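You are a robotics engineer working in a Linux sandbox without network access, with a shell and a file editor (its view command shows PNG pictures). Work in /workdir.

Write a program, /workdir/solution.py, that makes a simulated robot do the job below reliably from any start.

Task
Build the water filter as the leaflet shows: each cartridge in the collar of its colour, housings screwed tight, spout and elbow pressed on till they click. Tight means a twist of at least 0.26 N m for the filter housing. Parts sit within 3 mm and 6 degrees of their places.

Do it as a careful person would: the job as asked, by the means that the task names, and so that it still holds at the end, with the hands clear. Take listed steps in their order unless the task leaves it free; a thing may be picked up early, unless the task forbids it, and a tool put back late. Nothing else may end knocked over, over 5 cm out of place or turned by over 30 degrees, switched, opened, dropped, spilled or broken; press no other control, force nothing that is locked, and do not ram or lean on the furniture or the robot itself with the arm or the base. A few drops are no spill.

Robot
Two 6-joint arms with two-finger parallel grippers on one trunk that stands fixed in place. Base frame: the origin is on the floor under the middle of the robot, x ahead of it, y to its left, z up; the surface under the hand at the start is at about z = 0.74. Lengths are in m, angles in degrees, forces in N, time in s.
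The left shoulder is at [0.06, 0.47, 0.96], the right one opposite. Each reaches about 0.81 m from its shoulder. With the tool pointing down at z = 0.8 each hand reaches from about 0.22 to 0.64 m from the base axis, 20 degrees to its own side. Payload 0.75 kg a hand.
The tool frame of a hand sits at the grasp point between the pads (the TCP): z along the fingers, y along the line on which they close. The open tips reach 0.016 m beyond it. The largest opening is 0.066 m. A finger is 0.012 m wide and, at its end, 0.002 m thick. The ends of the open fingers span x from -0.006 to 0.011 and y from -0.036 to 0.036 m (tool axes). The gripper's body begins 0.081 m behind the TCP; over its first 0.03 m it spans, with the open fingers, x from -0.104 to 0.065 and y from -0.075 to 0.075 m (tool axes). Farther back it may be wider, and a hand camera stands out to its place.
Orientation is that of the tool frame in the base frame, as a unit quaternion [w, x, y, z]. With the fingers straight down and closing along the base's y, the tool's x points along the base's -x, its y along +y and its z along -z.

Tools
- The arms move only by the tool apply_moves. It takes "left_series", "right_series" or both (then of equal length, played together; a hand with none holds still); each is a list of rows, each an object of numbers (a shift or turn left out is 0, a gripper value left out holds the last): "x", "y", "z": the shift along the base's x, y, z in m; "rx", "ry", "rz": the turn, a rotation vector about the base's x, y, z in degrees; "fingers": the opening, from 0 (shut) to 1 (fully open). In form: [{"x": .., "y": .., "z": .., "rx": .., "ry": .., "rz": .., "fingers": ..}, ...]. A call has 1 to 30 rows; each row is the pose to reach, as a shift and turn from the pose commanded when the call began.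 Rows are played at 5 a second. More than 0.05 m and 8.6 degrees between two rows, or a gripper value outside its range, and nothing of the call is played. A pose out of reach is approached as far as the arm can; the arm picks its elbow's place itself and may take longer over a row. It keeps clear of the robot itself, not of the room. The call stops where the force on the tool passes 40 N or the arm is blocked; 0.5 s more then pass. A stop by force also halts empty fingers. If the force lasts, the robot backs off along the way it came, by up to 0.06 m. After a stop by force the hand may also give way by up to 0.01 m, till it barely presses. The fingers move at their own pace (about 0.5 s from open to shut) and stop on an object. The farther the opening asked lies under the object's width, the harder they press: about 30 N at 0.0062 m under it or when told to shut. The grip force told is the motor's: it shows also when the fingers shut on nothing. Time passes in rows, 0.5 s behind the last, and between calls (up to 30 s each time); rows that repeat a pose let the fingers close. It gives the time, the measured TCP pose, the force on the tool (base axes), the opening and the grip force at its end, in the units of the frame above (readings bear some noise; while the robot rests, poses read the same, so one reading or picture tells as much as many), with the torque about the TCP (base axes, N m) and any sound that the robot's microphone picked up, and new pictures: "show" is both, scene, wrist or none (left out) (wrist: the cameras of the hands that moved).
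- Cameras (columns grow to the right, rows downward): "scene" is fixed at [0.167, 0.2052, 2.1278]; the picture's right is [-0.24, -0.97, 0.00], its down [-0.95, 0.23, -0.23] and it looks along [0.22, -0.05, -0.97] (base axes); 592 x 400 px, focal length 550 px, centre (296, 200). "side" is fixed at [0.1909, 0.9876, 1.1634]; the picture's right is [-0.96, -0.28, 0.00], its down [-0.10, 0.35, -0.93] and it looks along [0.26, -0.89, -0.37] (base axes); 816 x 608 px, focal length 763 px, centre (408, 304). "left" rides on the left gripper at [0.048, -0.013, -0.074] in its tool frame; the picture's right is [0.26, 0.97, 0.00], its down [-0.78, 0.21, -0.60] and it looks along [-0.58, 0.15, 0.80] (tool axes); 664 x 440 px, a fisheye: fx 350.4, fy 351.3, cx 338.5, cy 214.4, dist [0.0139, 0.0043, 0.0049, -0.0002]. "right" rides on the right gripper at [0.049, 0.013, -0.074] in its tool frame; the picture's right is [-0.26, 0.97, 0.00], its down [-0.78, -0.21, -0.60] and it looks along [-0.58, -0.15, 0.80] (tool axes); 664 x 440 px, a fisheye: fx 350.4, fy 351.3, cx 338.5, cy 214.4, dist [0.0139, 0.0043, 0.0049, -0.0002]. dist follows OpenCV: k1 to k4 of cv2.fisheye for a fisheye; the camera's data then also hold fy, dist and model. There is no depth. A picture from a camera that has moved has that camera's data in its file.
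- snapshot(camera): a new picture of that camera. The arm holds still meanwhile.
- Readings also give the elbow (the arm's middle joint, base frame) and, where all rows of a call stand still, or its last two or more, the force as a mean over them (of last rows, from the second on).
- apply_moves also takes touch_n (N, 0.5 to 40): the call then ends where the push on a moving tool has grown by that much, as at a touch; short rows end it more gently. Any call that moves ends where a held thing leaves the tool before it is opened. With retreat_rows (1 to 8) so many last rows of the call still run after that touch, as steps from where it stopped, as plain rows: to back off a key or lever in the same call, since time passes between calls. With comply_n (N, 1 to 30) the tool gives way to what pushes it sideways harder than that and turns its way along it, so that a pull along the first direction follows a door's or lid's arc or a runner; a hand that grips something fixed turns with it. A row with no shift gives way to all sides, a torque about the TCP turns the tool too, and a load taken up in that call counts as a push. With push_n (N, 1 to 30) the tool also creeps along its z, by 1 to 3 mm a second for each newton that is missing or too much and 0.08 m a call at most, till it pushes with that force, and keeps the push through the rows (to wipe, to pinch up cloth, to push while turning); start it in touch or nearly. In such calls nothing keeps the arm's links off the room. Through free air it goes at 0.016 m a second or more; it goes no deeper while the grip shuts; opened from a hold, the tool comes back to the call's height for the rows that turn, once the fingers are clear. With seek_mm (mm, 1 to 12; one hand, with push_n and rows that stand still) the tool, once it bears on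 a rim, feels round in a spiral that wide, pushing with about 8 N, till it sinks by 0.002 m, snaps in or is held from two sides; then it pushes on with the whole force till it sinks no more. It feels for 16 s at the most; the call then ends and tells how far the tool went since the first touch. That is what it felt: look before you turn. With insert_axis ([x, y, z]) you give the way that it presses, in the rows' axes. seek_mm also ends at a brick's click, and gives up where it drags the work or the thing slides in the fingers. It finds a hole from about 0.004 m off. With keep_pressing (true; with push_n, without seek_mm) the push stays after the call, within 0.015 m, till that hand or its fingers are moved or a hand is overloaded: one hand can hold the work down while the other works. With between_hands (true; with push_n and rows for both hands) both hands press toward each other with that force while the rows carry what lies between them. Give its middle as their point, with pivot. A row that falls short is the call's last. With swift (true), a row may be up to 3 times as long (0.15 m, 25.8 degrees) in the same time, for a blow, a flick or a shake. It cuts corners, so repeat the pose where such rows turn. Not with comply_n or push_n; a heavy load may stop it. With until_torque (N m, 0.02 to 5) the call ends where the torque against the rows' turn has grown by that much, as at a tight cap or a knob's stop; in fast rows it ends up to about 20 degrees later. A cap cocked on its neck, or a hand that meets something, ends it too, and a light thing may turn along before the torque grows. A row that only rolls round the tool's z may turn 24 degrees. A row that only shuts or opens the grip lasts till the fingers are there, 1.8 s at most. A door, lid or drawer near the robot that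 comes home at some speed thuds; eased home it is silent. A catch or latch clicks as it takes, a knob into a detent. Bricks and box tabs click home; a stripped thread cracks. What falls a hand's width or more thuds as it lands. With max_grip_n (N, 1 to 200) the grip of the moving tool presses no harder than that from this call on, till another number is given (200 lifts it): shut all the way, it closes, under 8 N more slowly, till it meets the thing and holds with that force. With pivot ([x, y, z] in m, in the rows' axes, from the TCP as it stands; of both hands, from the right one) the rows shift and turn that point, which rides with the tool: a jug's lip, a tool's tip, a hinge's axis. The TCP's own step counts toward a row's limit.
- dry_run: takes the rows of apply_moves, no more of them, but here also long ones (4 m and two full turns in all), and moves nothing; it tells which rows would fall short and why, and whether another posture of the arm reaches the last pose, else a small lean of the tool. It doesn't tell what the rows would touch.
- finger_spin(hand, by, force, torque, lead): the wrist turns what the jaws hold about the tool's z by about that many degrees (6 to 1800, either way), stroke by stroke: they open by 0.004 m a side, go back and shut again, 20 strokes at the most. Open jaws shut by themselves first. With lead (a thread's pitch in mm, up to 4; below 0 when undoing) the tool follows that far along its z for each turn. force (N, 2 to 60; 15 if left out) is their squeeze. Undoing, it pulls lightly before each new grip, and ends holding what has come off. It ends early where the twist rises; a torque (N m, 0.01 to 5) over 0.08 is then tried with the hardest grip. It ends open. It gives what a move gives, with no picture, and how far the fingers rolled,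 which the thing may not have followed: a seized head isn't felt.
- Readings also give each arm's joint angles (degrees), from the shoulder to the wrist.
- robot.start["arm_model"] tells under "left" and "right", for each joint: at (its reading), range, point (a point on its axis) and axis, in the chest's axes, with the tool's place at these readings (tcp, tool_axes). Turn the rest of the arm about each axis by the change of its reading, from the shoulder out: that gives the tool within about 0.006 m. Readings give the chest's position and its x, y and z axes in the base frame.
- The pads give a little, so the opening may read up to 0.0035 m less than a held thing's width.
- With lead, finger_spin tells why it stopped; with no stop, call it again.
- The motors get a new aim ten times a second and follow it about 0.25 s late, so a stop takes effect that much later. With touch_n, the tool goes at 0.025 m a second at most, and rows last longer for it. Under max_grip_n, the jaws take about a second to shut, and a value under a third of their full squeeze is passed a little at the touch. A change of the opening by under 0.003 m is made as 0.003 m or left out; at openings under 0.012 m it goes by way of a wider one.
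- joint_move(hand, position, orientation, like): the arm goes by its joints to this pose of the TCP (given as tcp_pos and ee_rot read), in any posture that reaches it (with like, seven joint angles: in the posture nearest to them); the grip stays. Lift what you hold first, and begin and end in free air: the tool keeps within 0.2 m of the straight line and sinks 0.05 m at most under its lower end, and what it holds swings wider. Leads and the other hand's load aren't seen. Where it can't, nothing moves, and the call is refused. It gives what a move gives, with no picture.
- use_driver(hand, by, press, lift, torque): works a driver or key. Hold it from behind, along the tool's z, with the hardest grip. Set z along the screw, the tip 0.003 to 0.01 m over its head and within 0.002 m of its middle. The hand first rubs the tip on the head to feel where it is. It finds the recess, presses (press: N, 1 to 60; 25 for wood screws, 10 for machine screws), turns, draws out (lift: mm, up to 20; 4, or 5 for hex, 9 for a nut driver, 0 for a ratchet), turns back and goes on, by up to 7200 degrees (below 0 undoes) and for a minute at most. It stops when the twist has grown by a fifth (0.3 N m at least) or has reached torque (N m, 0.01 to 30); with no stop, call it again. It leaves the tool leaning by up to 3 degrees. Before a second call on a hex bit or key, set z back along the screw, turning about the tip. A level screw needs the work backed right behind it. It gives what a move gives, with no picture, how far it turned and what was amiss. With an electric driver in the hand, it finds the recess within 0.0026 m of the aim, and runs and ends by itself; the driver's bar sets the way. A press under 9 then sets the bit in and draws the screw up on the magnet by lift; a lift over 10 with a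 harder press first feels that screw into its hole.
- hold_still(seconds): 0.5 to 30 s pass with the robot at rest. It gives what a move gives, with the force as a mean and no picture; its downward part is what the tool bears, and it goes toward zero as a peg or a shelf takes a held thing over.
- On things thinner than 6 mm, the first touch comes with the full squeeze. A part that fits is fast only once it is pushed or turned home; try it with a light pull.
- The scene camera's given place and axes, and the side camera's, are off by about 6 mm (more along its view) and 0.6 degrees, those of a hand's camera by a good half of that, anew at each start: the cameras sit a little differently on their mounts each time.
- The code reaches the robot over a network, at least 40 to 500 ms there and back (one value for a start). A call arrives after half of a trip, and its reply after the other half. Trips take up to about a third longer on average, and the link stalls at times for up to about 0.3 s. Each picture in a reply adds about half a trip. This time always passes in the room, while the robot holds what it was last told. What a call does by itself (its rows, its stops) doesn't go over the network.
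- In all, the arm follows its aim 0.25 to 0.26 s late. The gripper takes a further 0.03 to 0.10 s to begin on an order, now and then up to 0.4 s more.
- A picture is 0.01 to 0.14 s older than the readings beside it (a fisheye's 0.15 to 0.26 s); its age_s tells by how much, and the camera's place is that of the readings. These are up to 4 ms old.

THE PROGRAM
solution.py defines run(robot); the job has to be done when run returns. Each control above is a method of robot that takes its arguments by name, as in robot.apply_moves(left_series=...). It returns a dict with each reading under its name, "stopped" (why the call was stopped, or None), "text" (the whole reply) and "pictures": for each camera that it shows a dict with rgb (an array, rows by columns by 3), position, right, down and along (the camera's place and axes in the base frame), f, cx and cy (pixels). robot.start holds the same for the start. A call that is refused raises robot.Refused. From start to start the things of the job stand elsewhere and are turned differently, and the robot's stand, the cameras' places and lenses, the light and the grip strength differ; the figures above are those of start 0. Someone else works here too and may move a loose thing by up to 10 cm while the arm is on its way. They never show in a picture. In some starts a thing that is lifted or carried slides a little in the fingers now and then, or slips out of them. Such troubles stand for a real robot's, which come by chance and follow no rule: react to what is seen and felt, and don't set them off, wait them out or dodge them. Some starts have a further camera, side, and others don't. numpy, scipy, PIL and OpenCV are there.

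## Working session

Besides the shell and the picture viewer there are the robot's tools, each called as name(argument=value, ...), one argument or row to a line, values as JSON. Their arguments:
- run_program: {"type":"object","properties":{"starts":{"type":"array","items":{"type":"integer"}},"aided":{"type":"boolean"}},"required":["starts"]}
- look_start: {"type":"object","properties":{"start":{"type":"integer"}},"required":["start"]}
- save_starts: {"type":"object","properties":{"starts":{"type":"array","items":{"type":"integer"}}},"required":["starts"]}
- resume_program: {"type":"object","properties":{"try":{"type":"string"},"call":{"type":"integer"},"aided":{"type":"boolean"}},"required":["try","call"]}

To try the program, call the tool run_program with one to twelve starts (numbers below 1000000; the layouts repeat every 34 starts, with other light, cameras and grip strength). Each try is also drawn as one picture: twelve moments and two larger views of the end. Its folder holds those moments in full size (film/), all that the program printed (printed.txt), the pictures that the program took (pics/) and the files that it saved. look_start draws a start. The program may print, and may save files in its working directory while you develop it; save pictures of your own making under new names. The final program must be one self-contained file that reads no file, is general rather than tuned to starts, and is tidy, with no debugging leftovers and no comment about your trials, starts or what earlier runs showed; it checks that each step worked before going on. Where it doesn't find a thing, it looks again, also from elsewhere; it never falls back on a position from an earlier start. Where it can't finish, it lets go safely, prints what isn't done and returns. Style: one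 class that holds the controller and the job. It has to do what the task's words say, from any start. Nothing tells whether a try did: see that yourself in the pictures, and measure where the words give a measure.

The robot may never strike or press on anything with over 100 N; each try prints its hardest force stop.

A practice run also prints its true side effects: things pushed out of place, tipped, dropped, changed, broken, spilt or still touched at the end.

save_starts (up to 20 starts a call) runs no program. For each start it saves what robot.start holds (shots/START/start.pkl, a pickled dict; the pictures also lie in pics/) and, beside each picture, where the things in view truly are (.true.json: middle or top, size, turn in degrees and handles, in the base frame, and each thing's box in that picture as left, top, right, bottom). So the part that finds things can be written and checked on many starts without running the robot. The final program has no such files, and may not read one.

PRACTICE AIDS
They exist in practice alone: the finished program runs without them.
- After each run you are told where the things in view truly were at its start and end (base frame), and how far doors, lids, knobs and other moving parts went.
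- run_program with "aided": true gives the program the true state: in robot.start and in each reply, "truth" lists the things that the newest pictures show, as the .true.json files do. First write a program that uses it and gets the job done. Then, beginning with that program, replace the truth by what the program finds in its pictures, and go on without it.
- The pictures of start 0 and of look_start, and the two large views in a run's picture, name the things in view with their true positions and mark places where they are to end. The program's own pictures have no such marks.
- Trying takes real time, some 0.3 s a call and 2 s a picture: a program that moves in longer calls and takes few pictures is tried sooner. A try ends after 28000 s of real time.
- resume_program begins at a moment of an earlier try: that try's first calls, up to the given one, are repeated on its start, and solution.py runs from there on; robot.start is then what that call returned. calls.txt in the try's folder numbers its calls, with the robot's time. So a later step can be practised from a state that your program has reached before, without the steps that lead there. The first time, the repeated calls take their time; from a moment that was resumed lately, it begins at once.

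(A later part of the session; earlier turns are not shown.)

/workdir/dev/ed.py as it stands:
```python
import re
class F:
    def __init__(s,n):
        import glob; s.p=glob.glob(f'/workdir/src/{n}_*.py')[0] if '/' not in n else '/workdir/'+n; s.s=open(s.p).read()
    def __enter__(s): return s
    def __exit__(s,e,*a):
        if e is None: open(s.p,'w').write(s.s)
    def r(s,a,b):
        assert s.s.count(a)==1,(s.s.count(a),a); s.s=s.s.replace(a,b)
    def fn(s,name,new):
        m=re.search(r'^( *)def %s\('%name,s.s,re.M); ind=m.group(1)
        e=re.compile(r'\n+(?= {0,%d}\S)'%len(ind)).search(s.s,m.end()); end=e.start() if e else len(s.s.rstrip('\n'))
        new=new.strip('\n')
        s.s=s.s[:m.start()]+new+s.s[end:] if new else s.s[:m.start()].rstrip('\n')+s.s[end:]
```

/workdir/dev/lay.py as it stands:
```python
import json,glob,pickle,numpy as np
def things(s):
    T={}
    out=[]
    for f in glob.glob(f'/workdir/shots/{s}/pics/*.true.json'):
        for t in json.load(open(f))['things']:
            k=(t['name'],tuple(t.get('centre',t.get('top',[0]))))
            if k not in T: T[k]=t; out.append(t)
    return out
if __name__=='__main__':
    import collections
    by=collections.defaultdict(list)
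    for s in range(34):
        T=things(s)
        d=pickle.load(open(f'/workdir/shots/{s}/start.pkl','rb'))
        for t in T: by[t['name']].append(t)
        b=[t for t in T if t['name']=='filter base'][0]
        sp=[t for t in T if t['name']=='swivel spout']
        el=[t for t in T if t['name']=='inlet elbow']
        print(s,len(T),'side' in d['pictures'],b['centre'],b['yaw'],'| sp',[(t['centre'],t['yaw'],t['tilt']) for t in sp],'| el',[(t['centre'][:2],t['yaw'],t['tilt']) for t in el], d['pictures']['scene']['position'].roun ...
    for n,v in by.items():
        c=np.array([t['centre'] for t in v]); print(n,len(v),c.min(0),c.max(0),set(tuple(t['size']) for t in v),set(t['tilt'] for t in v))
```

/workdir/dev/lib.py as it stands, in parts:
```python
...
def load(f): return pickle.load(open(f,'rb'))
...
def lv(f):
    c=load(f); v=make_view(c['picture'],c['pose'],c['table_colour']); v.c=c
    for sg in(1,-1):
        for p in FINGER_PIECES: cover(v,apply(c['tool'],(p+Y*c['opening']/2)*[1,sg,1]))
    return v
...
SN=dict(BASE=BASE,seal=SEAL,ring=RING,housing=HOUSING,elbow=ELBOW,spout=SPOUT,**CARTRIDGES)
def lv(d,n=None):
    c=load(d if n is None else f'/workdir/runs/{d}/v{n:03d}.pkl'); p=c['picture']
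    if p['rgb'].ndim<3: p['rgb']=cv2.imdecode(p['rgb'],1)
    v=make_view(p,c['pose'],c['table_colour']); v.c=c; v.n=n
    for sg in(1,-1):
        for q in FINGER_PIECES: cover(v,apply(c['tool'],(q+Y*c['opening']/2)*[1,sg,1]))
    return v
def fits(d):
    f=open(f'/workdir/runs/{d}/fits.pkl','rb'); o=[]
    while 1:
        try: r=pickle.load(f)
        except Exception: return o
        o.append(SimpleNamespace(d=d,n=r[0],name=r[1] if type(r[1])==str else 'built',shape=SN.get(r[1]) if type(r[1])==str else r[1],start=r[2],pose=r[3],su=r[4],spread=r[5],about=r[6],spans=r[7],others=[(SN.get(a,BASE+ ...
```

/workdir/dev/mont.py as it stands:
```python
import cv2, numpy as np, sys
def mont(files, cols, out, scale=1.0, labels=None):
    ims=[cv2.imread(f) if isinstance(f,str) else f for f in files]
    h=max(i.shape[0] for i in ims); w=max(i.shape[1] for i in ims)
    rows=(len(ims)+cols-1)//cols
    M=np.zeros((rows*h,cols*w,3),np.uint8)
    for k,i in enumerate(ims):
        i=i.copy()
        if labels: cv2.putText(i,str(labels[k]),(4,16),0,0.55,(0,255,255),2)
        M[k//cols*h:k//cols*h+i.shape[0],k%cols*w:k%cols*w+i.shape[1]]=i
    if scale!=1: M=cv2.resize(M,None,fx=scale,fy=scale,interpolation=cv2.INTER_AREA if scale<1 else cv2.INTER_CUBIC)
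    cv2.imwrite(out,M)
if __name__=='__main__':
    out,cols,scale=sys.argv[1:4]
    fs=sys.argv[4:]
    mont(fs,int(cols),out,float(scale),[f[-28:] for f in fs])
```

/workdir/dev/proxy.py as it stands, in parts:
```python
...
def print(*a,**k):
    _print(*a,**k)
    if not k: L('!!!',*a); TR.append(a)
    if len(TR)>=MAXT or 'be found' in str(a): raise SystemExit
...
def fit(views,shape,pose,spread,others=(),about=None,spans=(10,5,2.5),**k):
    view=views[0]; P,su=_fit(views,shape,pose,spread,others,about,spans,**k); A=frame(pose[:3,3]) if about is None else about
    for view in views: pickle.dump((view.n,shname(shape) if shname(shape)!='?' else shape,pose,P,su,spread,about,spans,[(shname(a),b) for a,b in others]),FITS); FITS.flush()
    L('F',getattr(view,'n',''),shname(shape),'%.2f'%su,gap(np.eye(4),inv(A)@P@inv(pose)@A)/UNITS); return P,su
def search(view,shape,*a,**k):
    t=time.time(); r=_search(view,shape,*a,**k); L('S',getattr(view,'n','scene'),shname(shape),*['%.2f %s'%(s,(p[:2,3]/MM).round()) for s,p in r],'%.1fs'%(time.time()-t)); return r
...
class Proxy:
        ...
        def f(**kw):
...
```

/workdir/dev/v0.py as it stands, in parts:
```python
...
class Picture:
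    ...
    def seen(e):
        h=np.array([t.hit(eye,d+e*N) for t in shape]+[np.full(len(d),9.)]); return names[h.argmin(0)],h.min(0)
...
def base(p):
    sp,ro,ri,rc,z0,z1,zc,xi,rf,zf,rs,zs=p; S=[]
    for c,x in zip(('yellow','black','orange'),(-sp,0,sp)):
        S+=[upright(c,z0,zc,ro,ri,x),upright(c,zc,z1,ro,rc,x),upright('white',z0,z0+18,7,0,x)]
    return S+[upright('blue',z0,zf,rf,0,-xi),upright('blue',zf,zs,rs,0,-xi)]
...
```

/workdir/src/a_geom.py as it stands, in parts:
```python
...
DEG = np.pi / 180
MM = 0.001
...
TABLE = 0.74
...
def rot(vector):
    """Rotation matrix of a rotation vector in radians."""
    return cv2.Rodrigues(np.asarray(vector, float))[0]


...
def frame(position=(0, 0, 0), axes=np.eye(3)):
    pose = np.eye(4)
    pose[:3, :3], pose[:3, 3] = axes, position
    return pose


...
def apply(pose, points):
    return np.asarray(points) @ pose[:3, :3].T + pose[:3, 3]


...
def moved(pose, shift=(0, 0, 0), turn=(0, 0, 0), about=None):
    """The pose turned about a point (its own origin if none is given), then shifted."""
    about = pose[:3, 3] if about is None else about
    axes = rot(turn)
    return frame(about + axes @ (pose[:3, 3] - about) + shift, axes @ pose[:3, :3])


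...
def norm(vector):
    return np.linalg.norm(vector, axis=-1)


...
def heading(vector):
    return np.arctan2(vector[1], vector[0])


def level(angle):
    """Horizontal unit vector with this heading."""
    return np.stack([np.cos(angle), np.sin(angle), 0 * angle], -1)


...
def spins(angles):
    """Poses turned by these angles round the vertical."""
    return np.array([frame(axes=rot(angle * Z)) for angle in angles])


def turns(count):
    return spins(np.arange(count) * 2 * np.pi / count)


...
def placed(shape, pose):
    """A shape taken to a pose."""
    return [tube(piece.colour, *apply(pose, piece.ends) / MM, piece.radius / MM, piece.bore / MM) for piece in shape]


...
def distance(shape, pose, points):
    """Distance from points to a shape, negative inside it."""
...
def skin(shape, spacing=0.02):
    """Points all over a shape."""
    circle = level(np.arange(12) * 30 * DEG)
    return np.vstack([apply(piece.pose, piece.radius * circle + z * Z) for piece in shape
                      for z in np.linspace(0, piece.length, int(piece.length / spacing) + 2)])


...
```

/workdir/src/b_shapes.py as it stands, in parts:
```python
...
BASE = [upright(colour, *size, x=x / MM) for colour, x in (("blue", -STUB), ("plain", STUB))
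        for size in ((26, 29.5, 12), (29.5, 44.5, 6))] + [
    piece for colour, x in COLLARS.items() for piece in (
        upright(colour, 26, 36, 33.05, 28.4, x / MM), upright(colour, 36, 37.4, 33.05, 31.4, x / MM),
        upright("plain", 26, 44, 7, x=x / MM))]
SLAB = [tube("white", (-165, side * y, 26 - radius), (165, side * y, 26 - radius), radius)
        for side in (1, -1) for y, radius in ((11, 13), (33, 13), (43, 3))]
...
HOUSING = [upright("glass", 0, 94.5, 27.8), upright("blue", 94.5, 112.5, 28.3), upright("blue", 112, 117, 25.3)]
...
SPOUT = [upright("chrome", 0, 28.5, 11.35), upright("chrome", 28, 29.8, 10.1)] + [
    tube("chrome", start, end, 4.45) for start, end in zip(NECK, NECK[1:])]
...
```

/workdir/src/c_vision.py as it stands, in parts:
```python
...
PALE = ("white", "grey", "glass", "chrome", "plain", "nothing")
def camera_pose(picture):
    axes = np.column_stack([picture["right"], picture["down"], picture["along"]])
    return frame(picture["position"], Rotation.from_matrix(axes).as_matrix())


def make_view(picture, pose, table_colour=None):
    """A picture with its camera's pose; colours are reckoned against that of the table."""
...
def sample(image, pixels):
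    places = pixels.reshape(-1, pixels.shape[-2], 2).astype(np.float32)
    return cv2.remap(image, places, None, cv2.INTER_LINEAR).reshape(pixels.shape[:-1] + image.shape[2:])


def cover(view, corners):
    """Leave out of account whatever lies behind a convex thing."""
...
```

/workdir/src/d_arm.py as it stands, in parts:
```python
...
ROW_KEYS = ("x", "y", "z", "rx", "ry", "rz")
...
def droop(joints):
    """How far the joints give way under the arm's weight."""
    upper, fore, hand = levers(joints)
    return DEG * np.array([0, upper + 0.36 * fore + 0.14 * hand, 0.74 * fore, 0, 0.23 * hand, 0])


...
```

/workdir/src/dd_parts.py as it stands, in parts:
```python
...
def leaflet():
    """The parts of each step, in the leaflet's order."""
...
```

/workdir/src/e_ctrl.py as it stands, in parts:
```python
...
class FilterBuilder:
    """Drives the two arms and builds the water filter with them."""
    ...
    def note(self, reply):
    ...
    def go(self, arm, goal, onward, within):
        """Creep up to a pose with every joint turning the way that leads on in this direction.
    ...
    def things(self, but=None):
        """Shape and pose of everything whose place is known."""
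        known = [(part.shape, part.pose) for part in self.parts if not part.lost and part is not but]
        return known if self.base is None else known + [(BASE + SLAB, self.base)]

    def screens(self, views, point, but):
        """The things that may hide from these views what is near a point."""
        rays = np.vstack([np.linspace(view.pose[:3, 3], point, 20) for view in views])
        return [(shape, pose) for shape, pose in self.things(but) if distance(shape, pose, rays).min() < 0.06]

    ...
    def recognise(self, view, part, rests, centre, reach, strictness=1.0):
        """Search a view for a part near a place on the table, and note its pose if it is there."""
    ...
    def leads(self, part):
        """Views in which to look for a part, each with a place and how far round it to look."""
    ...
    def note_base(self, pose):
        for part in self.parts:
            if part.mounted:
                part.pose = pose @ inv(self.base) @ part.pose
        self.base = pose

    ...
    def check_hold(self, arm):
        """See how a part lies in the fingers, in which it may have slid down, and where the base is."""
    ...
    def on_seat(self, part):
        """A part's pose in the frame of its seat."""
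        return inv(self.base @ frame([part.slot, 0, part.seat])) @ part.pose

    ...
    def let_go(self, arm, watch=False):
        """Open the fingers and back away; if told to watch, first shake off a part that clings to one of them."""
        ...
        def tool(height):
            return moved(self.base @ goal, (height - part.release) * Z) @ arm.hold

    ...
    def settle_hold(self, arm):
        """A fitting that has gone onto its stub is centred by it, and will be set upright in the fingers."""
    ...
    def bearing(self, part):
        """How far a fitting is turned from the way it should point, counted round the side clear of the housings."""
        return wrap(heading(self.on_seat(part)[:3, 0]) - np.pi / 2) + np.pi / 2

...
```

```bash
cd /workdir/dev && python3 - <<'E'
from ed import F
with F('c') as f:
    f.r("    drop[np.isin(colours, PALE)] = 0.3 * (span <= 5)\n","""    pale, in_sight = np.isin(colours, PALE), sample(view.open, pixels) > 0.99
    drop[pale] = 0.3 * (span <= 5 or (in_sight & ~pale).sum() < 0.25 * in_sight.sum())
""")
    f.r("    in_sight = sample(view.open, pixels) > 0.99\n    return pixels + offset","    return pixels + offset")
    f.r('''def outline(shape''','''def without(view, things):
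    """A copy of a view in which these things are left out of account."""
    view = SimpleNamespace(**{**vars(view), "open": view.open.copy()})
    for shape, pose in things:
        for piece in shape:
            cover(view, apply(pose, skin([piece], spacing=1)))
    return view


def outline(shape''')
with F('e') as f:
    f.r('''        view = make_view(self.scene, camera_pose(self.scene) if self.scene_pose is None else self.scene_pose)
        for shape, pose in self.things():
            for piece in shape:
                cover(view, apply(pose, skin([piece], spacing=1)))
        return view
''','''        pose = camera_pose(self.scene) if self.scene_pose is None else self.scene_pose
        return without(make_view(self.scene, pose), self.things())
''')
    f.r('''        for score, start in search(view, part.shape, rests, centre, reach, 2, part.margin):
''','''        hiding = self.screens([view], centre, part) if part.shape is SPOUT else []
        for score, start in search(without(view, hiding), part.shape, rests, centre, reach, 2, part.margin):
''')
    f.r("if support < 0.7 and part.middle[2] < 0.01:","if support < least_support and part.middle[2] < 0.01:")
    f.r("entry[1] + 0.25 * (entry[0] is pose)","entry[1] + 0.15 * (entry[0] is pose)")
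    f.r('''        return [(shape, pose) for shape, pose in self.things(but) if distance(shape, pose, rays).min() < 0.06]''',
        '''        reach = 0.09 if but.shape is SPOUT else 0.06
        return [(shape, pose) for shape, pose in self.things(but) if distance(shape, pose, rays).min() < reach]''')
    f.r('''            arm.opening, arm.twist = reply[arm.hand + "_grip_width"], reply[arm.hand + "_moment"][2]
''','''            arm.opening, arm.squeeze = reply[arm.hand + "_grip_width"], reply[arm.hand + "_grip_force"]
            arm.push, arm.twist = reply[arm.hand + "_contact_force"][2], reply[arm.hand + "_moment"][2]
''')
    f.fn('send','''
    def send(self, arm, rows, **options):
        """Play some rows; tells whether all were played."""
        reply = self.note(self.robot.apply_moves(**{arm.hand + "_series": rows}, **options))
        if reply["stopped"] or "out of reach" in reply["text"] and "x" in rows[0]:
            arm.aim = arm.read - droop(arm.read) / 2
            return False
        return True
''')
    f.r('''            reply = self.send(arm, [dict(zip(ROW_KEYS, way.tolist()), **fingers) for way in ways], **options)
            if reply["stopped"] or "out of reach" in reply["text"]:
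                arm.aim = arm.read - droop(arm.read) / 2
                return False
''','''            if not self.send(arm, [dict(zip(ROW_KEYS, way.tolist()), **fingers) for way in ways], **options):
                return False
''')
    f.r('''        What counts is the foot of the held part, if there is one: it has to come within so many millimetres.
''','''        What counts is the foot of the held part, if there is one: it has to come within so many millimetres.
        If the hand touches down early, it ends just above that height.
''')
    f.r('''        for count in range(12):
            if count % 4:
''','''        lowest, landed = goal[2, 3], False
        for count in range(14):
            if count % 4 and not landed:
''')
    f.r('''            if norm(miss) < 1 + 0.05 * count:
                break
''','''            landed = arm.push > 7.5 and miss[2] < -0.5
            if landed:
                goal = moved(goal, (0.8 * MM - miss[2] * limits[2]) * Z)
            elif norm(miss) < 1 + 0.05 * count or count > 10:
                break
        if goal[2, 3] > lowest + 0.008 and not arm.load:
            raise RuntimeError(f"the {arm.hand} hand has come down on something")
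''')
    f.r("        if not part.widths[0] < arm.opening < part.widths[1]:","        if not part.widths[0] < arm.opening < part.widths[1] or arm.squeeze < 5:")
    f.r('''        for view, centre, reach in self.leads(part):
            if self.recognise(view, part, part.rests, centre, reach):
''','''        leads = ((*lead, strictness) for strictness in (1, 0.8) for lead in self.leads(part))
        for view, centre, reach, strictness in leads:
            if self.recognise(view, part, part.rests, centre, reach, strictness):
''')
    f.r('''            if part.fitting:
                return self.settle_hold(arm)
''','''            if part.fitting:
                self.check_hold(arm)
                if part.pose[2, 2] > np.cos(7 * DEG):
                    return self.settle_hold(arm)
                goal = None
                continue
''')
    f.r('''        self.check_hold(arm)
        part = arm.load
        off = self.on_seat(part)
''','''        part = arm.load
        off = self.on_seat(part)
''')
    f.r('''        for _ in range(5):
            if goal is None or norm(''','''        if part.shape is HOUSING and norm(self.on_seat(part)[:3, 3]) < 0.02:    # it stands cocked in its collar
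            goal = frame([part.slot, 0, part.release], rot(self.bearing(part) * Z))
            self.go(arm, tool(part.release + 0.002), -Z, 1)
            return self.let_go(arm)
        for _ in range(5):
            if goal is None or norm(''')
E
cd ..; echo "Fz>7.5 in go steps:"; for f in runs/04[167]*/log.txt; do awk '/^c\[[0-9]+\] [lr]/{n++; s=$0; sub(/.* F \[/,"",s); sub(/\].*/,"",s); split(s,a," "); fz[n]=a[3]; id[n]=$1} /^TAKE/{p=$2} /^go/{m=0; for(i=n-$2+1;i<=n;i++) if(fz[i]+0>m) m=fz[i]+0; if(m>7) printf "%s%s:%s,z%s ", substr(p,1,2),id[n],m,$5}END{print ""}' $f; done; grep -h "^TOOK" -B1 runs/04[67]*/log.txt | grep -o "w[0-9.]*/[0-9]*" | cut -d/ -f2 | sort -n | uniq -c | tr '\n' ' '
```

```text
Fz>7.5 in go steps:



sec[62]:11,z0.9 
sec[57]:13,z-0. 
sec[62]:8,z0.6 
sec[64]:8,z0.4 spc[637]:17,z2.1 

sec[106]:15,z1.4 spc[668]:17,z1.8 

      2 0       4 12       5 13      10 14       1 15       3 23      35 24      21 25       2 26      19 29       1 30       1 32      38 33       3 34 
```

```bash
cd /workdir/dev && cat > t46.py <<'E'
from lib import *
import collections
def new(self, view):
        housed = [other.slot for other in self.parts if other.shape is HOUSING and other.mounted]
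        built = BASE + [piece for other in self.parts
                        if other.done and not other.fitting and (other.shape is HOUSING or other.slot not in housed)
                        for piece in placed(other.shape, frame([other.slot, 0, other.seat]))]
        screens = [(other.shape, other.pose) for other in self.parts
                   if not other.done and distance(SLAB, self.base, other.pose[:3, 3]) < 0.15]
        spot, rest = np.append(self.base[:2, 3], TABLE), spins([heading(self.base[:3, 0])])[0]
        pose, support = fit([view], built, moved(rest, spot), [1.5, 1.5, 1, 0.2, 0.2, 0.4], screens)
        wider = [(built, rest @ spins(np.arange(-6, 7, 2) * DEG), 0.02), (BASE, turns(90), 0.11)]
        for shape, rests, reach in wider:
            if support < 0.7:
                (score, start), = search(without(view, screens), shape, rests, spot, reach)
                found, share = fit([view], built, start, [4, 4, 1, 0.2, 0.2, 3], screens)
                if score > 0.25 and share > max(support + 0.1, 0.6):
                    pose, support = found, share
        if support >= 0.5:
            self.note_base(pose)
R=collections.defaultdict(list); rng=np.random.default_rng(0)
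for run in sys.argv[1:]:
    d=f'/workdir/runs/{run}'; states=sorted(int(f[-7:-4]) for f in glob.glob(d+'/state*.pkl'))
    log=open(d+'/log.txt').read(); seen=set(); FF=fits(run)
    for m in re.finditer(r'F (\d+) \? ([\d.]+).*\n(?:[SF] \d+ (?:BASE|\?).*\n)*(HOLD (\w+))?',log):
        n=int(m[1])
        if n in seen or not m[3] and rng.random()<.7: continue
        seen.add(n); v=lv(run,n); B=[t for t in v.c['truth'] if t['name']=='filter base']
        f0=[f for f in FF if f.n==n and not isinstance(f.name,str)]
        if not B or not f0 or f0[0].su<.6: continue
        good=f0[0].pose; a=rng.uniform(0,6.3); bad=moved(good,rng.uniform(.004,.012)*level(a),rng.normal()*2*DEG*Z); out=[]
        for fn in (FilterBuilder.check_base,new):
            j=FilterBuilder.__new__(FilterBuilder); j.__dict__.update(load(f'{d}/state{max(s for s in states if s<n):03d}.pkl'))
            for p,q in zip(j.parts,LEAF if 'LEAF' in globals() else (LEAF:=sum(leaflet(),[]))): p.shape=q.shape
            if m[3]:
                h=[f for f in FF if f.n==n and isinstance(f.name,str)][0]; p=[p for p in j.parts if p.shape is SN[h.name] and not p.done][0]; p.pose=h.pose
            j.base=bad; t=time.time(); fn(j,v); e=max(norm(apply(j.base,x*X)-apply(good,x*X)) for x in (-.08,.08))/MM
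            out+=[0 if e<2.5 else 1 if j.base is bad else 2,time.time()-t]
        R[m[4]].append(out)
for k,a in R.items():
    a=np.array(a); print(k,'old',np.bincount(a[:,0].astype(int),minlength=3),'new',np.bincount(a[:,2].astype(int),minlength=3),a[:,3].max().round(1))
E
sed -n '40,50p' lib.py; (python3 t46.py 047_start22 046_start17 > /tmp/o1 2>&1 & python3 t46.py 047_start20 047_start23 > /tmp/o2 2>&1; wait); cat /tmp/o1 /tmp/o2
```

```text
def fits(d):
    f=open(f'/workdir/runs/{d}/fits.pkl','rb'); o=[]
    while 1:
        try: r=pickle.load(f)
        except Exception: return o
        o.append(SimpleNamespace(d=d,n=r[0],name=r[1] if type(r[1])==str else 'built',shape=SN.get(r[1]) if type(r[1])==str else r[1],start=r[2],pose=r[3],su=r[4],spread=r[5],about=r[6],spans=r[7],others=[(SN.get(a,BASE+SLAB),b) for a,b in r[8]]))
```

```bash
cd /workdir && wc src/*.py && cat dev/b.sh && cat dev/t46.py && cat dev/q.sh
```

```text
  173   838  6250 src/a_geom.py
   37   397  2776 src/b_shapes.py
  312  2249 17508 src/c_vision.py
  128   877  5967 src/d_arm.py
   96   810  5620 src/dd_parts.py
  901  5764 49520 src/e_ctrl.py
 1647 10935 87641 total
#!/bin/bash
cd /workdir; cat src/*.py dev/proxy.py "$@" > solution.py; python3 -m py_compile solution.py
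from lib import *
import collections
def new(self, view):
        housed = [other.slot for other in self.parts if other.shape is HOUSING and other.mounted]
        built = BASE + [piece for other in self.parts
                        if other.done and not other.fitting and (other.shape is HOUSING or other.slot not in housed)
                        for piece in placed(other.shape, frame([other.slot, 0, other.seat]))]
        screens = [(other.shape, other.pose) for other in self.parts
                   if not other.done and distance(SLAB, self.base, other.pose[:3, 3]) < 0.15]
        spot, rest = np.append(self.base[:2, 3], TABLE), spins([heading(self.base[:3, 0])])[0]
        pose, support = fit([view], built, moved(rest, spot), [1.5, 1.5, 1, 0.2, 0.2, 0.4], screens)
        wider = [(built, rest @ spins(np.arange(-6, 7, 2) * DEG), 0.02), (BASE, turns(90), 0.11)]
        for shape, rests, reach in wider:
            if support < 0.7:
                (score, start), = search(without(view, screens), shape, rests, spot, reach)
                found, share = fit([view], built, start, [4, 4, 1, 0.2, 0.2, 3], screens)
                if score > 0.25 and share > max(support + 0.1, 0.6):
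                    pose, support = found, share
        if support >= 0.5:
            self.note_base(pose)
R=collections.defaultdict(list); rng=np.random.default_rng(0)
for run in sys.argv[1:]:
    d=f'/workdir/runs/{run}'; states=sorted(int(f[-7:-4]) for f in glob.glob(d+'/state*.pkl'))
    log=open(d+'/log.txt').read(); seen=set(); FF=fits(run)
    for m in re.finditer(r'F (\d+) \? ([\d.]+).*\n(?:[SF] \d+ (?:BASE|\?).*\n)*(HOLD (\w+))?',log):
        n=int(m[1])
        if n in seen or not m[3] and rng.random()<.7: continue
        seen.add(n); v=lv(run,n); B=[t for t in v.c['truth'] if t['name']=='filter base']
        f0=[f for f in FF if f.n==n and not isinstance(f.name,str)]
        if not B or not f0 or f0[0].su<.6: continue
        good=f0[0].pose; a=rng.uniform(0,6.3); bad=moved(good,rng.uniform(.004,.012)*level(a),rng.normal()*2*DEG*Z); out=[]
        for fn in (FilterBuilder.check_base,new):
            j=FilterBuilder.__new__(FilterBuilder); j.__dict__.update(load(f'{d}/state{max(s for s in states if s<n):03d}.pkl'))
            for p,q in zip(j.parts,LEAF if 'LEAF' in globals() else (LEAF:=sum(leaflet(),[]))): p.shape=q.shape
            if m[3]:
                h=[f for f in FF if f.n==n and isinstance(f.name,str)][0]; p=[p for p in j.parts if p.shape is SN[h.name] and not p.done][0]; p.pose=h.pose
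            j.base=bad; t=time.time(); fn(j,v); e=max(norm(apply(j.base,x*X)-apply(good,x*X)) for x in (-.08,.08))/MM
            out+=[0 if e<2.5 else 1 if j.base is bad else 2,time.time()-t]
        R[m[4]].append(out)
for k,a in R.items():
    a=np.array(a); print(k,'old',np.bincount(a[:,0].astype(int),minlength=3),'new',np.bincount(a[:,2].astype(int),minlength=3),a[:,3].max().round(1))
#!/bin/bash
cd /workdir; date; for d in runs/$1*; do echo "== $d $(grep ^END $d/log.txt)"
grep -B3 '^!!! [TSC][rtR]' $d/log.txt | grep -v "snap\|^--" | sed -E 's/ B \[.*//' | cut -c1-130
echo -n "letgo>3: "; grep ^LETGO $d/log.txt | awk '$NF>3{printf "%s:%s ",$2,$NF}'; echo
echo -n "tight: "; awk '/^c\[/{for(i=1;i<=NF;i++) if($i=="Mz"){a=b;b=c;c=d;d=e;e=$(i+1)}} /torque grew/{t=1} /^LETGO housing/{if(t) printf "(%s %s %s) ",a,b,c; t=0}' $d/log.txt; echo
echo -n "seek: "; awk '/^TAKE/{p=$2} /first touch/{printf "%s ",p}' $d/log.txt; echo -n " takes: "; awk '/^TAKE/{printf "%s",substr($2,1,2)" "}' $d/log.txt; echo
grep -E "^MOUNT seal" $d/log.txt | grep -v "tilt [0-3] " | sed -E 's/ B \[.*//'
done
```

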